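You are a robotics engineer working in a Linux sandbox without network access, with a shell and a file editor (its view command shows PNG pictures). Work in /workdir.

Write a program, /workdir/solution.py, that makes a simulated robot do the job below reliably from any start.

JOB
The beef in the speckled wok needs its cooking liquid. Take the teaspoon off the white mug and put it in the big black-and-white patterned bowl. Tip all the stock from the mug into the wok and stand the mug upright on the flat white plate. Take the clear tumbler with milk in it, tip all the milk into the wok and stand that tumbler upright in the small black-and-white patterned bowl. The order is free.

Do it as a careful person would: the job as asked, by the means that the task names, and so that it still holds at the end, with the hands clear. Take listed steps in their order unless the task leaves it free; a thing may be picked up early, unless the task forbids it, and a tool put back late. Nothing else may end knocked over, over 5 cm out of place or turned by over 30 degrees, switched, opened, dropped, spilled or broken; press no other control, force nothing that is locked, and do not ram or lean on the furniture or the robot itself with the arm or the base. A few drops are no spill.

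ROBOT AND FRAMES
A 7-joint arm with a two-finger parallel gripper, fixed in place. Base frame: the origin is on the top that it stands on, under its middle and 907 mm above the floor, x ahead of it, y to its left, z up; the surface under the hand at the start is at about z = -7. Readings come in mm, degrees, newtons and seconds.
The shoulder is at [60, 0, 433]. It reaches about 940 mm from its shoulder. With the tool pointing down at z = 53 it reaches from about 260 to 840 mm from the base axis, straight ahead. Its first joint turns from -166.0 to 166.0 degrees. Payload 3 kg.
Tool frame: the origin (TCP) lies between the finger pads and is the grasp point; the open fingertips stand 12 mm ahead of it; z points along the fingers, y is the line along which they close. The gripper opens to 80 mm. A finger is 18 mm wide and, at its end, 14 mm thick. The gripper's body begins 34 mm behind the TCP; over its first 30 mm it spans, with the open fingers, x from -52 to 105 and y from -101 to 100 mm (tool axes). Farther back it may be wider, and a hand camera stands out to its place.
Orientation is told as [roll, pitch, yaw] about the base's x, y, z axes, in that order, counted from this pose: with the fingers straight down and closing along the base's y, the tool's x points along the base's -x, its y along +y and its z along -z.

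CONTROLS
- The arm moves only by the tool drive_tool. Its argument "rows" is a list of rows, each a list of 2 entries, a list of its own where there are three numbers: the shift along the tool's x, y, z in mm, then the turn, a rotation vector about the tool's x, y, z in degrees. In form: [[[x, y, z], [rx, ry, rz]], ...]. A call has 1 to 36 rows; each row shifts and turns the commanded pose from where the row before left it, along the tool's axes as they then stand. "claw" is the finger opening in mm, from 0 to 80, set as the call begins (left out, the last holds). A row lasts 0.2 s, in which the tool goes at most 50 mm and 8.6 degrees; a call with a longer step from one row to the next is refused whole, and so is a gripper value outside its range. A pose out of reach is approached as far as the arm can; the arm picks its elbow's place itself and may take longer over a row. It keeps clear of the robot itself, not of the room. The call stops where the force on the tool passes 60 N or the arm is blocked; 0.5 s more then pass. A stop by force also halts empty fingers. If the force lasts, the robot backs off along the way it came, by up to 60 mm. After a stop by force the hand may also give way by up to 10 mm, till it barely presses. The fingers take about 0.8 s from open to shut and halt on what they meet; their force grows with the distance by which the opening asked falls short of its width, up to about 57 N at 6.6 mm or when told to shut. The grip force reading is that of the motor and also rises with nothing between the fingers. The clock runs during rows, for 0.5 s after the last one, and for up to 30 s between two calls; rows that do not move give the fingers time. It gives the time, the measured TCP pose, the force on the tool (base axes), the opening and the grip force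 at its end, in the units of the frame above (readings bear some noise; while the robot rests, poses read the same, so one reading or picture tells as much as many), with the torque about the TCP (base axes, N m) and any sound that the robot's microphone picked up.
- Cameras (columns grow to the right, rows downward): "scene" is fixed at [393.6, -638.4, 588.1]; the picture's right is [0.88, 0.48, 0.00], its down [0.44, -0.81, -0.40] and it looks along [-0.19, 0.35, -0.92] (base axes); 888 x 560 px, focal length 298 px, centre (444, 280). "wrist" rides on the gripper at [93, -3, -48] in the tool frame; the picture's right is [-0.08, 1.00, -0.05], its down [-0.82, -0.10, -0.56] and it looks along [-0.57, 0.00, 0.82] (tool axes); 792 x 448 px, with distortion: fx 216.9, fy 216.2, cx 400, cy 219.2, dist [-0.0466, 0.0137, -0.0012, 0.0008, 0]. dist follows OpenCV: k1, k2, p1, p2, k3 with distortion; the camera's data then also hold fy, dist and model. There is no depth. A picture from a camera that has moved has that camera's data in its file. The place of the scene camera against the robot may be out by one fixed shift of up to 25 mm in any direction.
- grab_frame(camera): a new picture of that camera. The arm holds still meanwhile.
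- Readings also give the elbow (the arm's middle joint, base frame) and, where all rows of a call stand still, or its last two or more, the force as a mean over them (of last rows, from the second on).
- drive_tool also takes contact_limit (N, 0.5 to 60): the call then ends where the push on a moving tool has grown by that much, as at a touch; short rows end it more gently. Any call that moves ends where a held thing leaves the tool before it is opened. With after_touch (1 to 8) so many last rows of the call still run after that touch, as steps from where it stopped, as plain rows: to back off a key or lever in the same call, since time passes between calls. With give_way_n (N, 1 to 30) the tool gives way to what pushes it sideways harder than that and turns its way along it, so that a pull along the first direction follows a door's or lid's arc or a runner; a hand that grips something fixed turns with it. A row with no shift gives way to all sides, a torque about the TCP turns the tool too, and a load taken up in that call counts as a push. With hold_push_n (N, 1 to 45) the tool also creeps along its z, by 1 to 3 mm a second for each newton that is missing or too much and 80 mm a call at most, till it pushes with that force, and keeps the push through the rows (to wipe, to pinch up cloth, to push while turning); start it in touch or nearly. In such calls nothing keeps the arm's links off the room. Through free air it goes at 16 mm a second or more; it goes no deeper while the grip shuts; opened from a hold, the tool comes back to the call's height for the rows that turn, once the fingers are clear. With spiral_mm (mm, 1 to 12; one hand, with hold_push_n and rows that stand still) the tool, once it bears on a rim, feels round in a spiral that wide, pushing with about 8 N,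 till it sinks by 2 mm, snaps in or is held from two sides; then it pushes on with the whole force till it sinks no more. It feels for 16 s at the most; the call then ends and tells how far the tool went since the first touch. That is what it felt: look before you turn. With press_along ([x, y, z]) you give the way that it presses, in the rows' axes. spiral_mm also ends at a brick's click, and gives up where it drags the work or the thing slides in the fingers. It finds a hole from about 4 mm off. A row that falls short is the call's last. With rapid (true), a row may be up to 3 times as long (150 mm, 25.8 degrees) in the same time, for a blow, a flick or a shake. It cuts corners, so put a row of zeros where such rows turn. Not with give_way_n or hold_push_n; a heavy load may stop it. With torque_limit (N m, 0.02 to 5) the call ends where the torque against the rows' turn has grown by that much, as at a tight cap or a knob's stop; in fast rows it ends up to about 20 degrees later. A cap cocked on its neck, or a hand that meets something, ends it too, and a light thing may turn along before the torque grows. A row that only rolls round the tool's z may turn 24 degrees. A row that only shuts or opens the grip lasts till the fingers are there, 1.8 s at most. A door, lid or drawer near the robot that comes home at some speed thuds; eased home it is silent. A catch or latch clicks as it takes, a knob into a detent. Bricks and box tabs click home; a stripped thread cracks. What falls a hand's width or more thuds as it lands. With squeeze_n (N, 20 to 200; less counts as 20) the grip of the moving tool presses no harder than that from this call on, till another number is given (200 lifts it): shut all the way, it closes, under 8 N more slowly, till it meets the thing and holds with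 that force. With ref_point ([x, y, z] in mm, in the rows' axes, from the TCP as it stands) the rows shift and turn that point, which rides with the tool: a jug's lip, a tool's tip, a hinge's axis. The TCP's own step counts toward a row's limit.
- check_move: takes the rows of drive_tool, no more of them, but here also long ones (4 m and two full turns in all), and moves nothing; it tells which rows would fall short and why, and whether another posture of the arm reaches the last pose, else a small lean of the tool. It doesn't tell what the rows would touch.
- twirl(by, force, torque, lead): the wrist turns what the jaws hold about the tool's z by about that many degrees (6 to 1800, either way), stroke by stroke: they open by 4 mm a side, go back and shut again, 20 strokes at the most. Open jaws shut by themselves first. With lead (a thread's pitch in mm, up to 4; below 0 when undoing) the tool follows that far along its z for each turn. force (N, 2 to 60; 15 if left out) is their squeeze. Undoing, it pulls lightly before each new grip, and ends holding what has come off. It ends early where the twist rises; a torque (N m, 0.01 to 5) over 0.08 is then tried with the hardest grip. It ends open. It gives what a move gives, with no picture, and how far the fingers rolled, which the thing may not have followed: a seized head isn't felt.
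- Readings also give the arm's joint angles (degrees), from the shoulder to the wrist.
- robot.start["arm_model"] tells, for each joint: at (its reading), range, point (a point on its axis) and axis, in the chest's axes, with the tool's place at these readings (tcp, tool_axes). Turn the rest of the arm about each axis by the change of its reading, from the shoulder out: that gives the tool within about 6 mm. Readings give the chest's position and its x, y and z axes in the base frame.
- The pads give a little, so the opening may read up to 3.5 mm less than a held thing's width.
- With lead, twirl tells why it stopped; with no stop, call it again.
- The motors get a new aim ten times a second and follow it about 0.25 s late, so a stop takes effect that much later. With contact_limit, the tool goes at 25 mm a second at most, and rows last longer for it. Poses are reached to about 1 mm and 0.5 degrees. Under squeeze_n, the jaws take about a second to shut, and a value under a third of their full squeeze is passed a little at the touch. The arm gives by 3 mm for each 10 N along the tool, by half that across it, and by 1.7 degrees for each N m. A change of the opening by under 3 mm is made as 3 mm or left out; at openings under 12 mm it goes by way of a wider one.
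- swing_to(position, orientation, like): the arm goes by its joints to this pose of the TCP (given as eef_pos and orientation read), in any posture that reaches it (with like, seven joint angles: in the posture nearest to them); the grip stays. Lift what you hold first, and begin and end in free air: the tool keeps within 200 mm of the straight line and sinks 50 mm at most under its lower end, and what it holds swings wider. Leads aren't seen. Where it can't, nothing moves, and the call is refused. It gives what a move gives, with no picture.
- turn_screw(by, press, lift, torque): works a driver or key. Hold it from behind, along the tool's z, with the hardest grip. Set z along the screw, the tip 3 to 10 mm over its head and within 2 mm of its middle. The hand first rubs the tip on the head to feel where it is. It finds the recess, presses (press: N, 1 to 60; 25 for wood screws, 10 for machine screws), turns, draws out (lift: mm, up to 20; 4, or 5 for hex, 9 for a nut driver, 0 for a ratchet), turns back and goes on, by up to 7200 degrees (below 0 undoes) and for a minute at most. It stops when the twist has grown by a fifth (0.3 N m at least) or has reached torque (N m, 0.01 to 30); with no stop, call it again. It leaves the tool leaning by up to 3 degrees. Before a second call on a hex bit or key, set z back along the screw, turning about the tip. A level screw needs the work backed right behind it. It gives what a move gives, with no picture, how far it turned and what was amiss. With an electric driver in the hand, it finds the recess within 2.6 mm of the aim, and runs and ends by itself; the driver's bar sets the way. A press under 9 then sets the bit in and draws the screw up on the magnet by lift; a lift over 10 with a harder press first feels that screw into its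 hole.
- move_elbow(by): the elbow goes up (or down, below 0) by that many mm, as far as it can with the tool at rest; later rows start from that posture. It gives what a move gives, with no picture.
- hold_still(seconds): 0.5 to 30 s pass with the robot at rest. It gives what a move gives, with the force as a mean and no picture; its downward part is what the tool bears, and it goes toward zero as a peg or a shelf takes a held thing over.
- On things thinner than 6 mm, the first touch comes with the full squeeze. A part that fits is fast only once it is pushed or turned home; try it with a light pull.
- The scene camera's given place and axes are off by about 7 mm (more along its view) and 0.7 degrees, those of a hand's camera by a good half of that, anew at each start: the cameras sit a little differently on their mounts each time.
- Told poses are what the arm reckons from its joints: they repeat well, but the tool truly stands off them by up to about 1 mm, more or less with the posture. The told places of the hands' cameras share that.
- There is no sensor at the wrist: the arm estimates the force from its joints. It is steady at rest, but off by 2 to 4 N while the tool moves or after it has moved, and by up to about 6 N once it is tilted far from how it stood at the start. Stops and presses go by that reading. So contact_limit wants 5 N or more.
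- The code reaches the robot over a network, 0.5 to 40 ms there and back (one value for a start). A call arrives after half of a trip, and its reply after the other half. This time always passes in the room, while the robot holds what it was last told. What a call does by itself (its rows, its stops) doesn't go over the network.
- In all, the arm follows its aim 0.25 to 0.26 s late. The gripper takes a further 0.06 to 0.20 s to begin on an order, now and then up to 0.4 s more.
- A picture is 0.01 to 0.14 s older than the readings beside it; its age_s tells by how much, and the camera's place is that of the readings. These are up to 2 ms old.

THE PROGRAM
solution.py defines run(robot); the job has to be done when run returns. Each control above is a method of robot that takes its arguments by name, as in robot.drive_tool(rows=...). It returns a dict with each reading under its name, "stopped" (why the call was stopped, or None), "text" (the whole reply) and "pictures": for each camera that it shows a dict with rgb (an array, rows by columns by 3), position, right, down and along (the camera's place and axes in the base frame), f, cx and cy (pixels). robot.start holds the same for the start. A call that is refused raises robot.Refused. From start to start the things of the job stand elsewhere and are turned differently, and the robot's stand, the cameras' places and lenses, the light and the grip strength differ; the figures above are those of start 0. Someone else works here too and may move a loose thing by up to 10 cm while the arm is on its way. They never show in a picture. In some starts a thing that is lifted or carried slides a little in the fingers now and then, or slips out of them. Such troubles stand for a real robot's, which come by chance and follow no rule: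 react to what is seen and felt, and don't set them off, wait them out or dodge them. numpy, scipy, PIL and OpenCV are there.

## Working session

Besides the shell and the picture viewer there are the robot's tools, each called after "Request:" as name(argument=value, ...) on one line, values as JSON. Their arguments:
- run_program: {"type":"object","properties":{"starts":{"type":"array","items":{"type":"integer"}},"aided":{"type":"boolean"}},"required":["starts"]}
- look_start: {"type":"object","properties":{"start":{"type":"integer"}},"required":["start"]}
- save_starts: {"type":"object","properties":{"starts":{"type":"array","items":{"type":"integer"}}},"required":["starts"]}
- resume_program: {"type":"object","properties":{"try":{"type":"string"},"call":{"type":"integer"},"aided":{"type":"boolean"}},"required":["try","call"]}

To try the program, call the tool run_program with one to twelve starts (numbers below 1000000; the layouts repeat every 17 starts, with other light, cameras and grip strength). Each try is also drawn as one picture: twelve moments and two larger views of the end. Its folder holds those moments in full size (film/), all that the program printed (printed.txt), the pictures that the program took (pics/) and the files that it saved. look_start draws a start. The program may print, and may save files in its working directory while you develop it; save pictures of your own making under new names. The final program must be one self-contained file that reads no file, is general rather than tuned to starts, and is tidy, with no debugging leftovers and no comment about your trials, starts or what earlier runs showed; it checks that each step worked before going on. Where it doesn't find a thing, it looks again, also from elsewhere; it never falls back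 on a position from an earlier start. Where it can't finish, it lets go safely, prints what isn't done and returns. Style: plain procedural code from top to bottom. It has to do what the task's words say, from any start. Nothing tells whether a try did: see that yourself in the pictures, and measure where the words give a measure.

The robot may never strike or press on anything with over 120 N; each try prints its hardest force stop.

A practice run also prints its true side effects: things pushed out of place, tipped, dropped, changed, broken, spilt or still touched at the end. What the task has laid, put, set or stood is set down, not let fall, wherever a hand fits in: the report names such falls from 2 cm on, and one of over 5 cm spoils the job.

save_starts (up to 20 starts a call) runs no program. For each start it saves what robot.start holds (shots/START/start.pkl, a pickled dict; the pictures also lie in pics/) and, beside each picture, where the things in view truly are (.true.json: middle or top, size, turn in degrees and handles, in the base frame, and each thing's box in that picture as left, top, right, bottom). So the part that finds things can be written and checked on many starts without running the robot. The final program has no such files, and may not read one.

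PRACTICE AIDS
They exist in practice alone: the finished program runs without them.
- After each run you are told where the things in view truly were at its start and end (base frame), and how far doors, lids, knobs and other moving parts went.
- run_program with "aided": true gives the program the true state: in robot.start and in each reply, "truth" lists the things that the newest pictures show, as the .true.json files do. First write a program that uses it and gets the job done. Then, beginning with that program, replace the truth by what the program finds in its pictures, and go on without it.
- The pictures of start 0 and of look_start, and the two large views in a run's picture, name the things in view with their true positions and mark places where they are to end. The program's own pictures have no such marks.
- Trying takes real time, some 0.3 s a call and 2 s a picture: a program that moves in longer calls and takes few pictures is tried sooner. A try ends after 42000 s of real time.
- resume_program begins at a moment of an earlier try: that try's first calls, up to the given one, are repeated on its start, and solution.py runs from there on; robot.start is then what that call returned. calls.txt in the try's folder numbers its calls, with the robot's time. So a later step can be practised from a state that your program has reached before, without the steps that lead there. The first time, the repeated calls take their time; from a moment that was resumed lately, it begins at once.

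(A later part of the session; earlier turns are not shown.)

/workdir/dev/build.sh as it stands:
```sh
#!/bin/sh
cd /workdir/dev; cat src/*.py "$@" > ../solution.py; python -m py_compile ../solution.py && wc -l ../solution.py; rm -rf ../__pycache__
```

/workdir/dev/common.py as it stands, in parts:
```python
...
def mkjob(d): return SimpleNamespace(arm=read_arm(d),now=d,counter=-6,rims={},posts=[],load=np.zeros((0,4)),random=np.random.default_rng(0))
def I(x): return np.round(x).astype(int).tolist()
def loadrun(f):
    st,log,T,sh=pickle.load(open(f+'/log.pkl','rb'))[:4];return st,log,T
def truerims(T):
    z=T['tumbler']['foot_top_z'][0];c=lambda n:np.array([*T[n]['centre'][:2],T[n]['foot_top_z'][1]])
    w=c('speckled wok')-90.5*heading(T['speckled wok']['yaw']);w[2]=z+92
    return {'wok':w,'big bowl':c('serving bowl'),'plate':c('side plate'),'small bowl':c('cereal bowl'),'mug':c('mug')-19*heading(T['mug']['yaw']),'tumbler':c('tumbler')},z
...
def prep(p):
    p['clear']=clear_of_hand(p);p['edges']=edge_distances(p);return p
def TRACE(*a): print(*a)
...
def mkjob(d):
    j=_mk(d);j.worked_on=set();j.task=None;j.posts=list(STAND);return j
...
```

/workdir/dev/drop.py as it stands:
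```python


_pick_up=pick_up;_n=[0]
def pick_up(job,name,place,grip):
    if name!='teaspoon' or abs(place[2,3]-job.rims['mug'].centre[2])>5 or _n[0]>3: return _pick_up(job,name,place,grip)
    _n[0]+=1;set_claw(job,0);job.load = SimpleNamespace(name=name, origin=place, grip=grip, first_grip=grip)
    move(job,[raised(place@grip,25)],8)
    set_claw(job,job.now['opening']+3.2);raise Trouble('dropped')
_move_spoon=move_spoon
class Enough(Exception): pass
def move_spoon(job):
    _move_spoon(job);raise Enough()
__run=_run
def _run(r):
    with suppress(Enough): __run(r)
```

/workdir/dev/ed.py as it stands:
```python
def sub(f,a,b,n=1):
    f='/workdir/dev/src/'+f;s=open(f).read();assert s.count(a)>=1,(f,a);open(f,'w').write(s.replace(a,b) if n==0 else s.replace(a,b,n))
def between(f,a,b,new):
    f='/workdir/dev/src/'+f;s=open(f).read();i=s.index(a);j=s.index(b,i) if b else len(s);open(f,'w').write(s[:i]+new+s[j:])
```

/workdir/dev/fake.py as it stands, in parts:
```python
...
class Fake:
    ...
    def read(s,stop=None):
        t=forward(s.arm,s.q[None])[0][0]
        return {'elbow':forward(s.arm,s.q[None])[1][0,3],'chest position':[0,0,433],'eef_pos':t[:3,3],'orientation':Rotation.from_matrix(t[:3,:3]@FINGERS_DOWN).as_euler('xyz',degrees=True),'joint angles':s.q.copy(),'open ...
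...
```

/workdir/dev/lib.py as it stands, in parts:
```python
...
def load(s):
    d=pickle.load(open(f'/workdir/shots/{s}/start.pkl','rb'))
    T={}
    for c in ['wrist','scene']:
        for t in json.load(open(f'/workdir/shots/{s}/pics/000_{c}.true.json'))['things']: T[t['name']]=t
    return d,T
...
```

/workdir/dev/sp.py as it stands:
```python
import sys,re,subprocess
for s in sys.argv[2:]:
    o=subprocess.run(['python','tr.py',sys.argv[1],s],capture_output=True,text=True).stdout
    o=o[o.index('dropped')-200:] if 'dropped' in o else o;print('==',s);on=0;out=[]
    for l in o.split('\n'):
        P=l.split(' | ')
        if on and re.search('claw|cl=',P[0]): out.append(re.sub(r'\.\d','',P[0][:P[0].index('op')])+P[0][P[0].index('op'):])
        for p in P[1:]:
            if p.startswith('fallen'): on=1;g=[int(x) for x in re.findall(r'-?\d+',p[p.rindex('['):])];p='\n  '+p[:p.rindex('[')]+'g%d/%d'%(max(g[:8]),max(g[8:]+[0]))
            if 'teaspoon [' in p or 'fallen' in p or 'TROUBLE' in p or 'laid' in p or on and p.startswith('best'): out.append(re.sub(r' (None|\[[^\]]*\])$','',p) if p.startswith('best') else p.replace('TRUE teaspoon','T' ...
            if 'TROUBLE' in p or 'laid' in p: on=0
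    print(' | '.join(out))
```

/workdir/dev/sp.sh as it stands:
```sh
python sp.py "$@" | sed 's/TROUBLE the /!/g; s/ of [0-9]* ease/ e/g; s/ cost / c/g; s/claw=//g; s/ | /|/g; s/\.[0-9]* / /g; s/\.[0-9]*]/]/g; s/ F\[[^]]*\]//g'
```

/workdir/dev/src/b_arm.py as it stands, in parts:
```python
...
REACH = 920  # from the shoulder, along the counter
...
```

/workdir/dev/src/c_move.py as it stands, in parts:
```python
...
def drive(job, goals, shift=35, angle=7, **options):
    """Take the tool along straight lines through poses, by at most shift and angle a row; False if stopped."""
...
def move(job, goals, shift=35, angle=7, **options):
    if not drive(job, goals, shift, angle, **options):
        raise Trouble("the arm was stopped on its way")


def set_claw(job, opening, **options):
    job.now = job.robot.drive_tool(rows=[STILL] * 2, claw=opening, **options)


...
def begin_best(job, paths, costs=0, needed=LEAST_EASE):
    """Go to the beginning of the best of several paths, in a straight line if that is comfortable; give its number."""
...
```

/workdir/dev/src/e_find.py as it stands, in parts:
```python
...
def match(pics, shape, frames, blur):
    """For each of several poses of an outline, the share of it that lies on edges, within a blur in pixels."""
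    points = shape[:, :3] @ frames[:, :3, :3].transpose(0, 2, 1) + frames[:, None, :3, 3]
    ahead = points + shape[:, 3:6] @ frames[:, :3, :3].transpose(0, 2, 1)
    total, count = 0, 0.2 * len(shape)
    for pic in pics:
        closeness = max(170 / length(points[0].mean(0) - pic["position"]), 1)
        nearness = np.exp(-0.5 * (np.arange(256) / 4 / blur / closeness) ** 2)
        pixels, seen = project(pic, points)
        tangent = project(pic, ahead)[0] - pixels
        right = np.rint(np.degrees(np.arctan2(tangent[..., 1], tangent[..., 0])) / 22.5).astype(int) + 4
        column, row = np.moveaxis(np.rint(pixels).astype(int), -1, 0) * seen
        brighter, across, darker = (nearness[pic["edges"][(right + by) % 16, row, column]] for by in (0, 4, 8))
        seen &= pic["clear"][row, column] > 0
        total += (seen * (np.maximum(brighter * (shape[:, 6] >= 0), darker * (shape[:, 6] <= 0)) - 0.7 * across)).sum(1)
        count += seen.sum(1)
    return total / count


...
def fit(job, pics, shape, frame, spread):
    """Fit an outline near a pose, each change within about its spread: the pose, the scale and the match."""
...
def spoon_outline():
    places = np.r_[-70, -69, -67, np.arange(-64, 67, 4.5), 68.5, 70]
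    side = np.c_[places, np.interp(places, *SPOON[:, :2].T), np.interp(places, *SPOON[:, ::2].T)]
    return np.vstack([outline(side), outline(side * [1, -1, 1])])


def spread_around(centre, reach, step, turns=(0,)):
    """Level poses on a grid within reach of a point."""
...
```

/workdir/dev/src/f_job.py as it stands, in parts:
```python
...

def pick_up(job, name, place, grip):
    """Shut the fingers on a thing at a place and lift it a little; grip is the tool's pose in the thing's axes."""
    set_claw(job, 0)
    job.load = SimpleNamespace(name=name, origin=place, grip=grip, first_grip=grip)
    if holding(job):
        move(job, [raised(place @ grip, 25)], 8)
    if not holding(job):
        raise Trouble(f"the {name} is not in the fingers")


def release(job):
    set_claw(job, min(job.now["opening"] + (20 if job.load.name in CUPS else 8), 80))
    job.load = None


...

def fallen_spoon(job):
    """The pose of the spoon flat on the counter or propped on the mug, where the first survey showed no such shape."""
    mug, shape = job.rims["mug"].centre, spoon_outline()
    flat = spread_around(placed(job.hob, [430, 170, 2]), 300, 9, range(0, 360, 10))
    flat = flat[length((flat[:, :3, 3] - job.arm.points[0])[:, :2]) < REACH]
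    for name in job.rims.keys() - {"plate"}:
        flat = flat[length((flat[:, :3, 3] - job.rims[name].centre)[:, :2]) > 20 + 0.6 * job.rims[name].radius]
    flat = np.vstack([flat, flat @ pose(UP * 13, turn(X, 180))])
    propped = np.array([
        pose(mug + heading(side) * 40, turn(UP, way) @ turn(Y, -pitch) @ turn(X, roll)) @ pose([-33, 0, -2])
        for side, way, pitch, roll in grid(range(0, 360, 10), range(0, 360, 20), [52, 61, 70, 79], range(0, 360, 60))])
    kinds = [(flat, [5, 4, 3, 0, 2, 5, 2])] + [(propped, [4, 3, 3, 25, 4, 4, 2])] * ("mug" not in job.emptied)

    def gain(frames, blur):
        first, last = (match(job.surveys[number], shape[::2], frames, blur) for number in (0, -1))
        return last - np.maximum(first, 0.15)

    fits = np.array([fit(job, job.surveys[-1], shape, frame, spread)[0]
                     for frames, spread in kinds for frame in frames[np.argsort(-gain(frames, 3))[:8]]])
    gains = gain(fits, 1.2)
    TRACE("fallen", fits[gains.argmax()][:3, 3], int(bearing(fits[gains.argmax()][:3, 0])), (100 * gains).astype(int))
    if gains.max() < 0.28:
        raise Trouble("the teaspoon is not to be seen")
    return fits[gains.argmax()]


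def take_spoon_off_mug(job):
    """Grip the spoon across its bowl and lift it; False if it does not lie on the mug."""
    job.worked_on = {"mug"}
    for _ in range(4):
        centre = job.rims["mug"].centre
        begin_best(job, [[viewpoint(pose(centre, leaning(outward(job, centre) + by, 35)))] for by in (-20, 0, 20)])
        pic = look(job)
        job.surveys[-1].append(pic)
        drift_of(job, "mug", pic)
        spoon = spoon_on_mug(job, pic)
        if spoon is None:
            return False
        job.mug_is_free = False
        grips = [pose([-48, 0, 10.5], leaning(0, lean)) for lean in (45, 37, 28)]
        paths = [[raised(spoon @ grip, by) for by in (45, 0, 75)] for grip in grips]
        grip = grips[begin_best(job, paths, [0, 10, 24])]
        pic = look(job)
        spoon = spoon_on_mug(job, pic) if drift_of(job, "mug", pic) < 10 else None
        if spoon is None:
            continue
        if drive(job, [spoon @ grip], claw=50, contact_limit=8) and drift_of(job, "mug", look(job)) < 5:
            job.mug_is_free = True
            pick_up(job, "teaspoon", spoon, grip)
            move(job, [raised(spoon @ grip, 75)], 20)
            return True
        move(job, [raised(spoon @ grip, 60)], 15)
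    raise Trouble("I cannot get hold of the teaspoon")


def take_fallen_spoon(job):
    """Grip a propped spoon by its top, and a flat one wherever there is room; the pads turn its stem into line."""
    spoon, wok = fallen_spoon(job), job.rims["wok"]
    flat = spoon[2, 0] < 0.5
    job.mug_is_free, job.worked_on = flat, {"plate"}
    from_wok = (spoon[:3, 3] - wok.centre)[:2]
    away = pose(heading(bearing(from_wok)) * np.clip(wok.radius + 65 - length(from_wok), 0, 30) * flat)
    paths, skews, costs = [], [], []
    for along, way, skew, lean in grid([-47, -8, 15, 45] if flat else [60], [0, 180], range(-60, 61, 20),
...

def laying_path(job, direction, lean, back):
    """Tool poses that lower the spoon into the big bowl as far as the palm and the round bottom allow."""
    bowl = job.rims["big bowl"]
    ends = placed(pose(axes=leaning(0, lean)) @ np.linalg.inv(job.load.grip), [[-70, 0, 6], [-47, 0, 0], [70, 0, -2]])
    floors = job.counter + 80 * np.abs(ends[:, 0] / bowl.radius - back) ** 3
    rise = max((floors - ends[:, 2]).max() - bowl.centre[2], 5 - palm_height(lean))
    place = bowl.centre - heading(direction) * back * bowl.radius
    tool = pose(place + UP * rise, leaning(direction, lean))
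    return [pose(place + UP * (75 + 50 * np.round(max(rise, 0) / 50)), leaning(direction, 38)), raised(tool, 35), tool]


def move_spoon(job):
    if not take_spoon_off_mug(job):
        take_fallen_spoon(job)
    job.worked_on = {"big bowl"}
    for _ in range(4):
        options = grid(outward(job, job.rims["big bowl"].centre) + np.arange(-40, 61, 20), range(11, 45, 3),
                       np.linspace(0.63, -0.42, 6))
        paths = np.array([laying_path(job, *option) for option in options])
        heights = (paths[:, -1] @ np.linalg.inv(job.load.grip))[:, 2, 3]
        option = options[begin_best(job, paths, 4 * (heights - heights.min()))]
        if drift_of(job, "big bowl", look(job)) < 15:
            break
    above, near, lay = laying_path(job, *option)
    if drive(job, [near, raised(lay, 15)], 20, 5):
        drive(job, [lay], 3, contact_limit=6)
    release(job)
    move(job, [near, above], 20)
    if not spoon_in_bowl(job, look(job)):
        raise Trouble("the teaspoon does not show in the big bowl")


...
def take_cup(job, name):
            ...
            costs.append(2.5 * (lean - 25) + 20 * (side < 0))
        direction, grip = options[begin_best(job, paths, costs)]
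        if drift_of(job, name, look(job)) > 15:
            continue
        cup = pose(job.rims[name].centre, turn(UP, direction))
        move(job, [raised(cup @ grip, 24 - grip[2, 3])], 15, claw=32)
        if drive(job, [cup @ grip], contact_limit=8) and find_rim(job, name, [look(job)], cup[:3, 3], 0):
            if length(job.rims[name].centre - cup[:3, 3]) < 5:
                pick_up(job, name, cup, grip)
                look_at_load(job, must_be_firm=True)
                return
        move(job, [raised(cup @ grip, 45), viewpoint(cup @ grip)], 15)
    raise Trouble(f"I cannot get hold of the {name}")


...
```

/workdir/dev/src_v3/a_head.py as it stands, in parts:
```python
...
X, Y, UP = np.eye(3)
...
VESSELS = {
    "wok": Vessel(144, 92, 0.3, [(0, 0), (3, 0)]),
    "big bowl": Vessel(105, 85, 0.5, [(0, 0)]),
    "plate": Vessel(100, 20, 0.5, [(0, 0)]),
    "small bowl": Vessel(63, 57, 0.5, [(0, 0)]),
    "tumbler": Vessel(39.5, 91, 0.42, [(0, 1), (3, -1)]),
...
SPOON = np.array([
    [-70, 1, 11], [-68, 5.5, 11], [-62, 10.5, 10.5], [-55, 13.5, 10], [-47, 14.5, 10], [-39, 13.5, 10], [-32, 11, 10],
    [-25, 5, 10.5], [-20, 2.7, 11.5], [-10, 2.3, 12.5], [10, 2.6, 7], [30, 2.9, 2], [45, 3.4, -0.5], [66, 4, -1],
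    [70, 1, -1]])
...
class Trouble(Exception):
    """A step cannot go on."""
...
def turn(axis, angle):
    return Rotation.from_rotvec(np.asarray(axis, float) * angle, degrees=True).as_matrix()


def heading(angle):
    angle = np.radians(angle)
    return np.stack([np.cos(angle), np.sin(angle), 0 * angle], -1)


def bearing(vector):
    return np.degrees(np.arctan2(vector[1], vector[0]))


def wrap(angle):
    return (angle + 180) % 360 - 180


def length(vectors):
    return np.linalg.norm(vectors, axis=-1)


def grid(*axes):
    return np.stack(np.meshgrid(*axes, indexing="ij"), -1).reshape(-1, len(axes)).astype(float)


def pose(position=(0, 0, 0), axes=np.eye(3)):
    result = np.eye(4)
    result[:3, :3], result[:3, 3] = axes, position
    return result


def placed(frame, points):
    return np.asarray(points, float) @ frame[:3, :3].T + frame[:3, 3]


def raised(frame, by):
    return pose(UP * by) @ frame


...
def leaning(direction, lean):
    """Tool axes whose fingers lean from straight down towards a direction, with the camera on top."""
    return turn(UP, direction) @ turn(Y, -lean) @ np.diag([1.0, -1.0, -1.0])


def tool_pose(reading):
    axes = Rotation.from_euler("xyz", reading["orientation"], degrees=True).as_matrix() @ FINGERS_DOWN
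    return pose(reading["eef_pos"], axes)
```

```bash
cd /workdir/dev; python - <<'E'
from ed import *
sub('e_find.py','''    points = shape[:, :3] @ frames''','''    if len(frames) > 15000:
        return np.hstack([match(pics, shape, half, blur) for half in np.array_split(frames, 2)])
    points = shape[:, :3] @ frames''')
between('f_job.py','def fallen_spoon(job):','def take_spoon_off_mug','''def fallen_spoon(job):
    """The pose of the spoon flat on the counter or propped on the mug, where the first survey showed no such shape."""
    spots = spread_around(placed(job.hob, [430, 170, 8]), 300, 9, range(0, 360, 10))
    spots = spots[length((spots[:, :3, 3] - job.arm.points[0])[:, :2]) < REACH]
    for name in job.rims.keys() - {"plate"}:
        spots = spots[length((spots[:, :3, 3] - job.rims[name].centre)[:, :2]) > 20 + 0.6 * job.rims[name].radius]
    frames = [spots, spots @ pose(axes=turn(X, 180))]
    if "mug" not in job.emptied:
        spots = spread_around(np.r_[job.rims["mug"].centre[:2], job.counter], 90, 9, range(0, 360, 15))
        frames += [spots @ pose(UP * 70 * heading(pitch)[1], turn(Y, -pitch) @ turn(X, roll))
                   for pitch, roll in product((50, 60, 70, 80), range(0, 360, 60))]
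    frames, shape = np.vstack(frames) @ pose(-6 * UP), spoon_outline()

    def gain(poses, blur):
        first, last = (match(job.surveys[number], shape[::2], poses, blur) for number in (0, -1))
        return last - np.maximum(first, 0.15)

    fits = np.array([fit(job, job.surveys[-1], shape, frame, [4, 4, 2, 12, 3, 4, 2])[0]
                     for frame in frames[np.argsort(-gain(frames, 3))[:20]]])
    gains = gain(fits, 1.2)
    TRACE("fallen", fits[gains.argmax()][:3, 3], int(bearing(fits[gains.argmax()][:3, 0])), -np.sort(-100 * gains).astype(int))
    if gains.max() < 0.28:
        raise Trouble("the teaspoon is not to be seen")
    return fits[gains.argmax()]


''')
sub('f_job.py','''        job.mug_is_free = False
        grips =''','''        grips =''')
sub('f_job.py','''            job.mug_is_free = True
            pick_up''','''            pick_up''')
between('f_job.py','def take_fallen_spoon','def laying_path','''def take_fallen_spoon(job, spoon, flat):
    """Grip a propped spoon by its top, and a flat one wherever there is room; the pads turn its stem into line."""
    job.worked_on, wok = {"plate"}, job.rims["wok"]
    paths, in_line, costs = [], [], []
    for along, way, skew, lean in grid([-47, -8, 15, 45] if flat else [60], bearing(spoon[:3, 0]) + np.array([0, 180]),
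                                       range(-60, 61, 20), [0, 14, 28, 42]):
        if along < -20 and abs(skew) > 20:
            continue
        point = placed(spoon, X * along)
        if flat:
            point[2] = job.counter + 16
        grip, turned = pose(point, leaning(way + skew, lean)), pose(point, turn(UP, skew * flat)) @ pose(-point) @ spoon
        under_wok = max(wok.radius + 15 - length((placed(turned, SPOON * X) - wok.centre)[:, :2]).min(), 0)
        away = pose(heading(bearing(point - wok.centre)) * under_wok) @ grip
        trailing = max((point - spoon[:3, 3]) @ heading(way), 0)
        paths.append([raised(grip, 100), grip, raised(away, 20), raised(away, 125)])
        in_line.append(turned)
        costs.append((abs(skew) + abs(along) + under_wok) / 6 + trailing / 2 + job.random.uniform(0, 6))
    set_claw(job, 66)
    number = begin_best(job, paths, costs, needed=-10)
    _, grip, away, lifted = paths[number]
    drive(job, [raised(grip, -10 * flat)], 4, contact_limit=6)
    tool = raised(tool_pose(job.now), 1)
    if tool[2, 3] > grip[2, 3] + 20:
        raise Trouble("the hand does not get down to the teaspoon")
    move(job, [tool])
    pick_up(job, "teaspoon", in_line[number], np.linalg.inv(in_line[number]) @ tool, away)
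    move(job, [lifted], 15)


''')
sub('f_job.py','''    if not take_spoon_off_mug(job):
        take_fallen_spoon(job)
''','''    job.mug_is_free = False
    if not take_spoon_off_mug(job):
        job.mug_is_free = True
        spoon = fallen_spoon(job)
        job.mug_is_free = flat = spoon[2, 0] < 0.5
        take_fallen_spoon(job, spoon, flat)
''')
sub('f_job.py','''    release(job)
    move(job, [near, above], 20)
''','''    release(job)
    job.mug_is_free = True
    move(job, [near, above], 20)
''')
sub('f_job.py','def pick_up(job, name, place, grip):','def pick_up(job, name, place, grip, lifted):')
sub('f_job.py','move(job, [raised(place @ grip, 25)], 8)','move(job, [lifted], 8)')
sub('f_job.py','pick_up(job, "teaspoon", spoon, grip)','pick_up(job, "teaspoon", spoon, grip, raised(spoon @ grip, 25))')
sub('f_job.py','pick_up(job, name, cup, grip)','pick_up(job, name, cup, grip, raised(cup @ grip, 25))')
E
sed -i 's/place,grip)/place,grip,l)/g' drop.py
cat > t43.py <<'E'
from common import *
import re,common
for f in sys.argv[1:]:
    st,log,T=loadrun('/workdir/runs/'+f);tr=open('/workdir/runs/'+f+'/trace.txt').read()
    ks=[int(k) for k in re.findall(r'pic (\d+)\n(?:  TRUE.*\n)* +rim (?:wok) 480',tr)]
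    old=[prep(p) for p in log[:4]];last=None
    for k in ks[1:4]:
        if k+1>=len(log): continue
        TT=log[k]['truth'];R,_=truerims(TT);z=truerims(log[2]['truth'])[1];R['wok'][2]=z+92
        job=mkjob(st);job.counter=z;job.rims={n:SimpleNamespace(centre=c,radius=VESSELS[n].radius) for n,c in R.items()}
        job.hob=np.load('hobs.npy')[int(f[9:])];job.hob[2,3]=z
        job.emptied={'mug'} if length((R['mug']-R['plate'])[:2])<50 else set()
        job.surveys=[old,[prep(p) for p in log[k-2:k+2]]];t=TT['teaspoon']
        if t['centre'][2]>80 or last==(t['centre'],job.emptied): continue
        last=(t['centre'],job.emptied);t0=time.time()
        common.TRACE=lambda *a:print(f,k,len(job.emptied),'tilt',t['tilt'],'err',I(a[1]-t['centre']),I(wrap(a[2]-t['yaw']-180)),'g',a[3][0],'%ds'%(time.time()-t0),flush=True)
        with suppress(Trouble): fallen_spoon(job)
E
python t43.py 020_start36 022_start2 022_start6 022_start7 025_start44 025_start46 025_start47 > a.txt & python t43.py 025_start48 025_start49 026_start53 026_start55 026_start57 026_start58; wait; cat a.txt
```

```text
025_start48 14 0 tilt 176 err [5, 0, 4] 1 g 34 13s
025_start48 36 1 tilt 176 err [2, -4, 7] 1 g 44 7s
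025_start49 8 0 tilt 63 err [-6, -3, -5] -2 g 23 11s
025_start49 34 1 tilt 5 err [-2, 1, -5] -1 g 54 5s
026_start53 8 0 tilt 5 err [-2, -1, -5] -1 g 33 10s
026_start55 8 0 tilt 13 err [0, 0, -5] 1 g 48 10s
026_start57 8 0 tilt 56 err [7, 18, 8] -1 g 29 11s
026_start57 34 1 tilt 13 err [-3, -1, -6] -1 g 55 6s
026_start58 39 1 tilt 6 err [230, 465, -31] 172 g 17 5s
020_start36 8 0 tilt 68 err [1, -6, -1] 1 g 37 12s
022_start2 8 0 tilt 13 err [0, 1, -6] 0 g 30 12s
022_start2 32 1 tilt 13 err [0, 0, -6] 0 g 43 6s
022_start6 8 0 tilt 176 err [-2, -1, 3] 1 g 45 9s
022_start7 8 0 tilt 13 err [31, 9, 59] 106 g 28 10s
022_start7 32 1 tilt 13 err [-2, 0, -8] 1 g 43 5s
025_start44 8 0 tilt 13 err [-2, 1, -8] 1 g 56 9s
025_start44 35 1 tilt 3 err [-1, 1, -8] -1 g 47 5s
025_start46 8 0 tilt 18 err [0, 1, -7] -1 g 41 10s
025_start46 34 1 tilt 6 err [-1, 0, -6] 1 g 42 5s
025_start47 8 0 tilt 61 err [1, -5, -4] 1 g 43 10s
```

```bash
cd /workdir/dev; sed -i 's/gains.max() < 0.28/gains.max() < 0.31/' src/f_job.py; ./build.sh wrap.py drop.py
```

```text
1202 ../solution.py
```

Request:
run_program(starts=[54,56,59,60,62,63], aided=true)

```text
start 54: the program ran to its end; ended at 247 s after 132 calls; force stops 0; side effects: none; picture: runs/027_start54/film.png
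truly, at the start (base frame, mm): teaspoon middle [750.0, -375.0, 96.0], turned 174.0 degrees; serving bowl middle [877.0, 68.0, 38.0], turned 117.0 degrees; mug middle [732.0, -373.0, 43.0], turned 174.0 degrees; speckled wok middle [458.0, -359.0, 54.0], turned 117.0 degrees; side plate middle [888.0, -215.0, 6.0], turned -174.0 degrees; tumbler middle [688.0, -220.0, 42.0], turned 164.0 degrees; cereal bowl middle [602.0, 72.0, 24.0], turned 101.0 degrees; left zone key middle [419.0, -247.0, 1.0], slid to -0.0 (shut 0.0, open 2.0); minus key middle [324.0, -247.0, 1.0], slid to -0.0 (shut 0.0, open 2.0); garlic slice middle [454.0, -375.0, 28.0], turned -132.0 degrees; beef chunk middle [481.0, -361.0, 19.0], turned 179.0 degrees; beef chunk middle [435.0, -370.0, 22.0], turned 165.0 degrees; shallot slice middle [416.0, -375.0, 26.0], turned -140.0 degrees; beef chunk middle [509.0, -358.0, 19.0], turned 175.0 degrees; beef chunk middle [547.0, -350.0, 22.0], turned -120.0 degrees; beef chunk middle [533.0, -364.0, 19.0], turned 168.0 degrees
truly, at the end (base frame, mm): teaspoon middle [687.0, -469.0, 3.0], turned -104.0 degrees; serving bowl middle [877.0, 68.0, 38.0], turned 117.0 degrees; mug middle [868.0, -219.0, 49.0], turned -169.0 degrees; speckled wok middle [458.0, -359.0, 54.0], turned 117.0 degrees; side plate middle [888.0, -215.0, 6.0], turned -174.0 degrees; tumbler middle [600.0, 72.0, 54.0], turned 141.0 degrees; cereal bowl middle [600.0, 72.0, 24.0], turned 101.0 degrees; left zone key middle [419.0, -247.0, 1.0], slid to -0.0 (shut 0.0, open 2.0); top hob unit pan drawer middle [456.0, -106.0, -127.0], slid to 0.0 (shut 0.0, open 475.0); minus key middle [324.0, -247.0, 1.0], slid to -0.0 (shut 0.0, open 2.0); beef chunk middle [495.0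, -375.0, 20.0], turned -102.0 degrees
truly, parts that move: left zone key slides from 0 (shut) to 2 (open) mm: -0 at the start, -0 to -0 on the way, -0 at the end; minus key slides from 0 (shut) to 2 (open) mm: -0 at the start, -0 to -0 on the way, -0 at the end; plus key slides from 0 (shut) to 2 (open) mm: -0 at the start, -0 to -0 on the way, -0 at the end; top hob unit pan drawer slides from 0 (shut) to 475 (open) mm: 0 at the start, 0 to 0 on the way, 0 at the end
Trouble with the teaspoon: dropped.
Trouble with the teaspoon: the arm has no room for a move.
Trouble with the teaspoon: the arm has no room for a move.
Trouble with the teaspoon: the arm has no room for a move.
Trouble with the teaspoon: the arm has no room for a move.
Trouble with the teaspoon: the arm has no room for a move.
Not done: the teaspoon is not set down at the big bowl.

start 56: the program ran to its end; ended at 83 s after 44 calls; force stops 0; side effects: none; picture: runs/027_start56/film.png
truly, at the start (base frame, mm): teaspoon middle [317.0, -780.0, 95.0], turned 130.0 degrees; serving bowl middle [735.0, -593.0, 37.0], turned 136.0 degrees; mug middle [305.0, -766.0, 42.0], turned 130.0 degrees; speckled wok middle [90.0, -557.0, 52.0], turned 71.0 degrees; side plate middle [508.0, -751.0, 4.0], turned 135.0 degrees; tumbler middle [381.0, -619.0, 40.0], turned 137.0 degrees; cereal bowl middle [480.0, -361.0, 23.0], turned 92.0 degrees
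truly, at the end (base frame, mm): teaspoon middle [744.0, -581.0, 23.0], turned 148.0 degrees; serving bowl middle [724.0, -578.0, 37.0], turned 134.0 degrees; mug middle [313.0, -775.0, 42.0], turned 126.0 degrees; speckled wok middle [90.0, -557.0, 52.0], turned 71.0 degrees; side plate middle [508.0, -751.0, 4.0], turned 135.0 degrees; tumbler middle [381.0, -619.0, 40.0], turned 137.0 degrees; cereal bowl middle [480.0, -361.0, 23.0], turned 92.0 degrees; measuring jug middle [688.0, -882.0, 67.0], turned 11.0 degrees; dip dish middle [809.0, -934.0, 9.0], turned 132.0 degrees
truly, parts that move: left zone key slides from 0 (shut) to 2 (open) mm: -0 at the start, -0 to -0 on the way, -0 at the end; minus key slides from 0 (shut) to 2 (open) mm: -0 at the start, -0 to -0 on the way, -0 at the end
Trouble with the teaspoon: dropped.

start 59: the program ran to its end; ended at 279 s after 238 calls; force stops 0; side effects: none; picture: runs/027_start59/film.png
truly, at the start (base frame, mm): teaspoon middle [732.0, -311.0, 93.0], turned -168.0 degrees; serving bowl middle [904.0, 43.0, 35.0], turned -82.0 degrees; mug middle [715.0, -315.0, 40.0], turned -168.0 degrees; speckled wok middle [415.0, -336.0, 50.0], turned 122.0 degrees; side plate middle [837.0, -177.0, 2.0], turned -163.0 degrees; tumbler middle [679.0, -162.0, 38.0], turned 173.0 degrees; cereal bowl middle [473.0, 34.0, 21.0], turned 171.0 degrees; minus key middle [310.0, -218.0, -3.0], slid to -0.0 (shut 0.0, open 2.0); left zone key middle [405.0, -219.0, -3.0], slid to -0.0 (shut 0.0, open 2.0); shallot slice middle [374.0, -355.0, 23.0], turned -135.0 degrees; garlic slice middle [412.0, -352.0, 25.0], turned -127.0 degrees; beef chunk middle [393.0, -348.0, 19.0], turned 170.0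 degrees; plus key middle [260.0, -217.0, -3.0], slid to -0.0 (shut 0.0, open 2.0); beef chunk middle [439.0, -336.0, 16.0], turned -176.0 degrees; beef chunk middle [382.0, -367.0, 19.0], turned -155.0 degrees; shallot slice middle [398.0, -379.0, 25.0], turned -129.0 degrees
truly, at the end (base frame, mm): serving bowl middle [904.0, 43.0, 35.0], turned -82.0 degrees; mug middle [715.0, -315.0, 40.0], turned -168.0 degrees; speckled wok middle [415.0, -336.0, 50.0], turned 122.0 degrees; side plate middle [837.0, -177.0, 2.0], turned -163.0 degrees; tumbler middle [679.0, -162.0, 38.0], turned 173.0 degrees; cereal bowl middle [473.0, 34.0, 21.0], turned 171.0 degrees; left zone key middle [405.0, -219.0, -3.0], slid to -0.0 (shut 0.0, open 2.0); top hob unit pan drawer middle [444.0, -78.0, -130.0], slid to 0.0 (shut 0.0, open 475.0); minus key middle [310.0, -218.0, -3.0], slid to -0.0 (shut 0.0, open 2.0); beef chunk middle [453.0, -349.0, 17.0], turned -97.0 degrees; beef chunk middle [473.0, -353.0, 17.0], turned -136.0 degrees
truly, parts that move: minus key slides from 0 (shut) to 2 (open) mm: -0 at the start, -0 to -0 on the way, -0 at the end; left zone key slides from 0 (shut) to 2 (open) mm: -0 at the start, -0 to -0 on the way, -0 at the end; plus key slides from 0 (shut) to 2 (open) mm: -0 at the start, -0 to -0 on the way, -0 at the end; top hob unit pan drawer slides from 0 (shut) to 475 (open) mm: 0 at the start, 0 to 0 on the way, 0 at the end
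Trouble with the teaspoon: I cannot find the wok.
Trouble with the teaspoon: I cannot find the wok or the big bowl.
Trouble with the tumbler: I cannot find the wok or the big bowl.
Trouble with the tumbler: I cannot find the wok or the big bowl.
Trouble with the mug: I cannot find the wok or the big bowl.
Trouble with the mug: I cannot find the wok or the big bowl.
Trouble with the teaspoon: I cannot find the wok.
Trouble with the teaspoon: I cannot find the wok.
Trouble with the tumbler: I cannot find the wok.
Trouble with the tumbler: I cannot find the wok or the big bowl.
Trouble with the mug: I cannot find the wok.
Trouble with the mug: I cannot find the wok.
Trouble with the teaspoon: I cannot find the wok.
Trouble with the teaspoon: I cannot find the wok or the big bowl.
Trouble with the tumbler: I cannot find the wok.
Trouble with the tumbler: I cannot find the wok or the big bowl.
Trouble with the mug: I cannot find the wok.
Trouble with the mug: I cannot find the wok.
Not done: the teaspoon is not set down at the big bowl.
Not done: the tumbler is not emptied into the wok.
Not done: the tumbler is not set down at the small bowl.
Not done: the mug is not emptied into the wok.
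Not done: the mug is not set down at the plate.

start 60: the program ran to its end; ended at 266 s after 135 calls; force stops 0; side effects: teaspoon was let fall 5 cm into its place; picture: runs/027_start60/film.png
truly, at the start (base frame, mm): teaspoon middle [303.0, -729.0, 95.0], turned 133.0 degrees; serving bowl middle [693.0, -614.0, 36.0], turned 141.0 degrees; mug middle [291.0, -715.0, 41.0], turned 133.0 degrees; speckled wok middle [88.0, -562.0, 52.0], turned 79.0 degrees; side plate middle [484.0, -748.0, 4.0], turned 148.0 degrees; tumbler middle [382.0, -617.0, 40.0], turned 135.0 degrees; cereal bowl middle [445.0, -406.0, 23.0], turned -125.0 degrees; minus key middle [56.0, -383.0, -1.0], slid to -0.0 (shut 0.0, open 2.0); plus key middle [19.0, -349.0, -1.0], slid to -0.0 (shut 0.0, open 2.0); left zone key middle [125.0, -448.0, -1.0], slid to -0.0 (shut 0.0, open 2.0); shallot slice middle [45.0, -548.0, 24.0], turned -178.0 degrees; beef chunk middle [63.0, -556.0, 20.0], turned 127.0 degrees; right zone key middle [-50.0, -284.0, -1.0], slid to -0.0 (shut 0.0, open 2.0); beef chunk middle [22.0, -561.0, 21.0], turned 63.0 degrees; beef chunk middle [43.0, -563.0, 21.0], turned 162.0 degrees; garlic slice middle [75.0, -572.0, 26.0], turned -170.0 degrees
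truly, at the end (base frame, mm): teaspoon middle [213.0, -697.0, 4.0], turned 103.0 degrees; serving bowl middle [693.0, -614.0, 36.0], turned 141.0 degrees; mug middle [437.0, -645.0, 48.0], turned 126.0 degrees; speckled wok middle [88.0, -562.0, 52.0], turned 79.0 degrees; side plate middle [448.0, -661.0, 4.0], turned 146.0 degrees; tumbler middle [444.0, -402.0, 52.0], turned 103.0 degrees; cereal bowl middle [444.0, -402.0, 23.0], turned -124.0 degrees; left zone key middle [125.0, -448.0, -1.0], slid to -0.0 (shut 0.0, open 2.0); beef chunk middle [143.0, -612.0, 18.0], turned 130.0 degrees; minus key middle [56.0, -383.0, -1.0], slid to -0.0 (shut 0.0, open 2.0); beef chunk middle [107.0, -598.0, 18.0], turned -141.0 degrees; beef chunk middle [170.0, -669.0, 27.0], turned 54.0 degrees; beef chunk middle [148.0, -647.0, 18.0], turned 124.0 degrees; beef chunk middle [119.0, -614.0, 18.0], turned -179.0 degrees; beef chunk middle [63.0, -556.0, 20.0], turned 128.0 degrees; plus key middle [19.0, -349.0, -1.0], slid to -0.0 (shut 0.0, open 2.0)
truly, parts that move: minus key slides from 0 (shut) to 2 (open) mm: -0 at the start, -0 to -0 on the way, -0 at the end; plus key slides from 0 (shut) to 2 (open) mm: -0 at the start, -0 to -0 on the way, -0 at the end; left zone key slides from 0 (shut) to 2 (open) mm: -0 at the start, -0 to -0 on the way, -0 at the end; right zone key slides from 0 (shut) to 2 (open) mm: -0 at the start, -0 to -0 on the way, -0 at the end
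Trouble with the teaspoon: dropped.
Trouble with the teaspoon: the arm has no room for a move.
Trouble with the teaspoon: the arm has no room for a move.
Trouble with the teaspoon: the arm has no room for a move.
Trouble with the teaspoon: the arm has no room for a move.
Trouble with the teaspoon: the arm has no room for a move.
Not done: the teaspoon is not set down at the big bowl.

start 62: the program ran to its end; ended at 209 s after 126 calls; force stops 0; side effects: teaspoon was let fall 3 cm into its place; picture: runs/027_start62/film.png
truly, at the start (base frame, mm): teaspoon middle [349.0, -725.0, 92.0], turned 136.0 degrees; serving bowl middle [727.0, -528.0, 33.0], turned -135.0 degrees; mug middle [336.0, -712.0, 38.0], turned 137.0 degrees; speckled wok middle [83.0, -552.0, 49.0], turned 83.0 degrees; side plate middle [549.0, -704.0, 1.0], turned 143.0 degrees; tumbler middle [417.0, -591.0, 37.0], turned 154.0 degrees; cereal bowl middle [499.0, -384.0, 20.0], turned 50.0 degrees
truly, at the end (base frame, mm): teaspoon middle [721.0, -523.0, 19.0], turned 146.0 degrees; serving bowl middle [727.0, -528.0, 33.0], turned -135.0 degrees; mug middle [526.0, -686.0, 45.0], turned 153.0 degrees; speckled wok middle [83.0, -552.0, 49.0], turned 83.0 degrees; side plate middle [549.0, -704.0, 1.0], turned 143.0 degrees; tumbler middle [499.0, -382.0, 49.0], turned -176.0 degrees; cereal bowl middle [499.0, -382.0, 20.0], turned 50.0 degrees; measuring jug middle [724.0, -830.0, 63.0], turned 16.0 degrees
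truly, parts that move: left zone key slides from 0 (shut) to 2 (open) mm: -0 at the start, -0 to -0 on the way, -0 at the end; minus key slides from 0 (shut) to 2 (open) mm: -0 at the start, -0 to -0 on the way, -0 at the end
Trouble with the teaspoon: dropped.
Trouble with the teaspoon: the teaspoon is not to be seen.
Trouble with the teaspoon: the teaspoon is not to be seen.

start 63: the program ran to its end; ended at 90 s after 44 calls; force stops 0; side effects: none; picture: runs/027_start63/film.png
truly, at the start (base frame, mm): teaspoon middle [688.0, -446.0, 94.0], turned 157.0 degrees; serving bowl middle [928.0, -83.0, 35.0], turned 68.0 degrees; mug middle [671.0, -439.0, 40.0], turned 157.0 degrees; speckled wok middle [386.0, -458.0, 51.0], turned 143.0 degrees; side plate middle [832.0, -328.0, 3.0], turned -170.0 degrees; tumbler middle [642.0, -274.0, 39.0], turned 168.0 degrees; cereal bowl middle [715.0, -101.0, 22.0], turned 64.0 degrees; plus key middle [232.0, -290.0, -2.0], slid to -0.0 (shut 0.0, open 2.0); minus key middle [282.0, -295.0, -2.0], slid to -0.0 (shut 0.0, open 2.0); right zone key middle [137.0, -281.0, -2.0], slid to -0.0 (shut 0.0, open 2.0); left zone key middle [376.0, -305.0, -2.0], slid to -0.0 (shut 0.0, open 2.0); garlic slice middle [390.0, -475.0, 25.0], turned -107.0 degrees; beef chunk middle [367.0, -499.0, 20.0], turned -134.0 degrees; beef chunk middle [408.0, -450.0, 16.0], turned -155.0 degrees; shallot slice middle [385.0, -505.0, 25.0], turned -108.0 degrees; hob power key middle [43.0, -272.0, -2.0], slid to -0.0 (shut 0.0, open 2.0)
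truly, at the end (base frame, mm): teaspoon middle [911.0, -91.0, 21.0], turned 29.0 degrees; serving bowl middle [928.0, -83.0, 35.0], turned 68.0 degrees; mug middle [671.0, -439.0, 40.0], turned 158.0 degrees; speckled wok middle [386.0, -458.0, 51.0], turned 143.0 degrees; side plate middle [832.0, -328.0, 3.0], turned -170.0 degrees; tumbler middle [642.0, -274.0, 39.0], turned 168.0 degrees; cereal bowl middle [715.0, -101.0, 22.0], turned 64.0 degrees; measuring jug middle [1049.0, -290.0, 65.0], turned 49.0 degrees; salt jar middle [931.0, -480.0, 22.0], turned 116.0 degrees; top left unit drawer middle [1124.0, -237.0, -128.0], slid to 0.0 (shut 0.0, open 475.0); sweet soy bottle middle [815.0, -506.0, 84.0], turned 134.0 degrees; dip dish middle [1224.0, -324.0, 8.0], turned 143.0 degrees
truly, parts that move: plus key slides from 0 (shut) to 2 (open) mm: -0 at the start, -0 to -0 on the way, -0 at the end; minus key slides from 0 (shut) to 2 (open) mm: -0 at the start, -0 to -0 on the way, -0 at the end; right zone key slides from 0 (shut) to 2 (open) mm: -0 at the start, -0 to -0 on the way, -0 at the end; left zone key slides from 0 (shut) to 2 (open) mm: -0 at the start, -0 to -0 on the way, -0 at the end; hob power key slides from 0 (shut) to 2 (open) mm: -0 at the start, -0 to -0 on the way, -0 at the end; top hob unit pan drawer slides from 0 (shut) to 475 (open) mm: 0 at the start, 0 to 0 on the way, 0 at the end; top left unit drawer slides from 0 (shut) to 475 (open) mm: 0 at the start, 0 to 0 on the way, 0 at the end; second left unit drawer slides from 0 (shut) to 475 (open) mm: 0 at the start, 0 to 0 on the way, 0 at the end
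Trouble with the teaspoon: dropped.
```

```bash
cd /workdir/dev; sh sp.sh 27 54 56 59 60 62 63 | sed 's/|T \[[^]]*\]|T /|T /g; s/|T \[[^]]*\]|T /|T /g; s/|[0-9]* d2 66[^|]*//g'
```

```text
== 54
T [751 -375 122 175 3]|T [681 -391 65 -128 43]|TROUBLE dropped|T [687 -469 3 -104 13]|
  fallen [681 -468 -4] 75 g36/31|best 133 e -38 c16|!arm has no room for a move|
  fallen [682 -468 -3 ] 75 g35/27|best 179 e -29 c12|!arm has no room for a move|
  fallen [683 -469 -3] 77 g45/40|best 179 e -31 c7|!arm has no room for a move|
  fallen [680 -470 -3] 74 g43/40|best 179 e -27 c13|!arm has no room for a move|
  fallen [681 -469 -3] 75 g42/38|best 179 e -30 c10|!arm has no room for a move
== 56
T [316 -781 120 130 3]|T [247 -745 53 163 50]|TROUBLE dropped|T [246 -744 47 173 52]|
  fallen [252 -741 44] -9 g32/22|best 6 e 2 c36|63 d26 cl=6 [289 -747 92] op 65.5/0.1|66 d2 0 [290 -749 98] op 5.9/27.0|T [262 -729 160 134 87]|best 140 e 7 c98|T [713 -564 73 126 87]|80 d6 cl=6 [726 -570 128] op 1.9/26 TOUCH6|T [713 -564 67 127 86]|81 d2 9 [725 -570 128] op 10.0/0.1|T [744 -581 23 148 21]|laid 0.57
== 59
T [732 -311 93 -168 3]|TROUBLE I cannot find the wok|TROUBLE I cannot find the wok or the big bowl|TROUBLE I cannot find the wok or the big bowl|TROUBLE I cannot find the wok or the big bowl|TROUBLE I cannot find the wok or the big bowl|TROUBLE I cannot find the wok or the big bowl|TROUBLE I cannot find the wok|TROUBLE I cannot find the wok|TROUBLE I cannot find the wok|TROUBLE I cannot find the wok or the big bowl|TROUBLE I cannot find the wok|TROUBLE I cannot find the wok|TROUBLE I cannot find the wok|TROUBLE I cannot find the wok or the big bowl|TROUBLE I cannot find the wok|TROUBLE I cannot find the wok or the big bowl|TROUBLE I cannot find the wok|TROUBLE I cannot find the wok
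== 60
T [303 -728 119 133 3]|T [213 -697 4 103 13]|TROUBLE dropped|
  fallen [213 -694 -3] -77 g34/25|best 73 e -32 c23|!arm has no room for a move|
  fallen [213 -694 -3] -77 g34/31|best 73 e -24 c23|!arm has no room for a move|
  fallen [213 -693 -2 ] -76 g49/21|best 73 e -25 c25|!arm has no room for a move|
  fallen [212 -694 -4] -76 g45/38|best 73 e -24 c25|!arm has no room for a move|
  fallen [211 -693 -3] -75 g46/44|best 77 e -24 c28|!arm has no room for a move
== 62
T [349 -726 116 137 3]|T [301 -700 59 170 67]|TROUBLE dropped|T [301 -700 56 169 71]|
  fallen [304 -704 48] -3 g26/21|!teaspoon is not to be seen|T [322 -755 -2 127 18]|
  fallen [319 -753 -12] -50 g16/10|!teaspoon is not to be seen|
  fallen [323 -753 -8] -52 g46/33|best 37 e 1 c5|193 d28 cl=6 [318 -746 6] op 65.5/0 TOUCH28|195 d2 0 [318 -746 7] op 4.4/39.9|T [323 -756 126 130 21]|best 158 e 0 c15|T [718 -520 64 145 21]|206 d5 cl=6 [711 -512 57] op 4.4/40.1|T [718 -519 49 145 21]|207 d2 12 [710 -512 57] op 12.6/0.0|T [721 -523 19 146 5]|laid 0.57
== 63
T [687 -446 118 157 3]|T [644 -411 62 112 63]|TROUBLE dropped|T [646 -412 58 111 70]|
  fallen [646 -415 55 ] -67 g40/30|best 44 e 9 c15|73 d26 cl=6 [653 -433 110] op 66.3/0.1|76 d2 0 [654 -433 111] op 2.6/30.1|T [641 -410 182 132 91]|best 342 e 0 c0|T [919 -94 57 34 92]|86 d6 cl=6 [872 -119 67] op 2.6/30.8|T [919 -95 40 34 92]|87 d2 10 [872 -119 67] op 10.4/0.1|T [911 -91 21 29 21]|laid 0.54
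```

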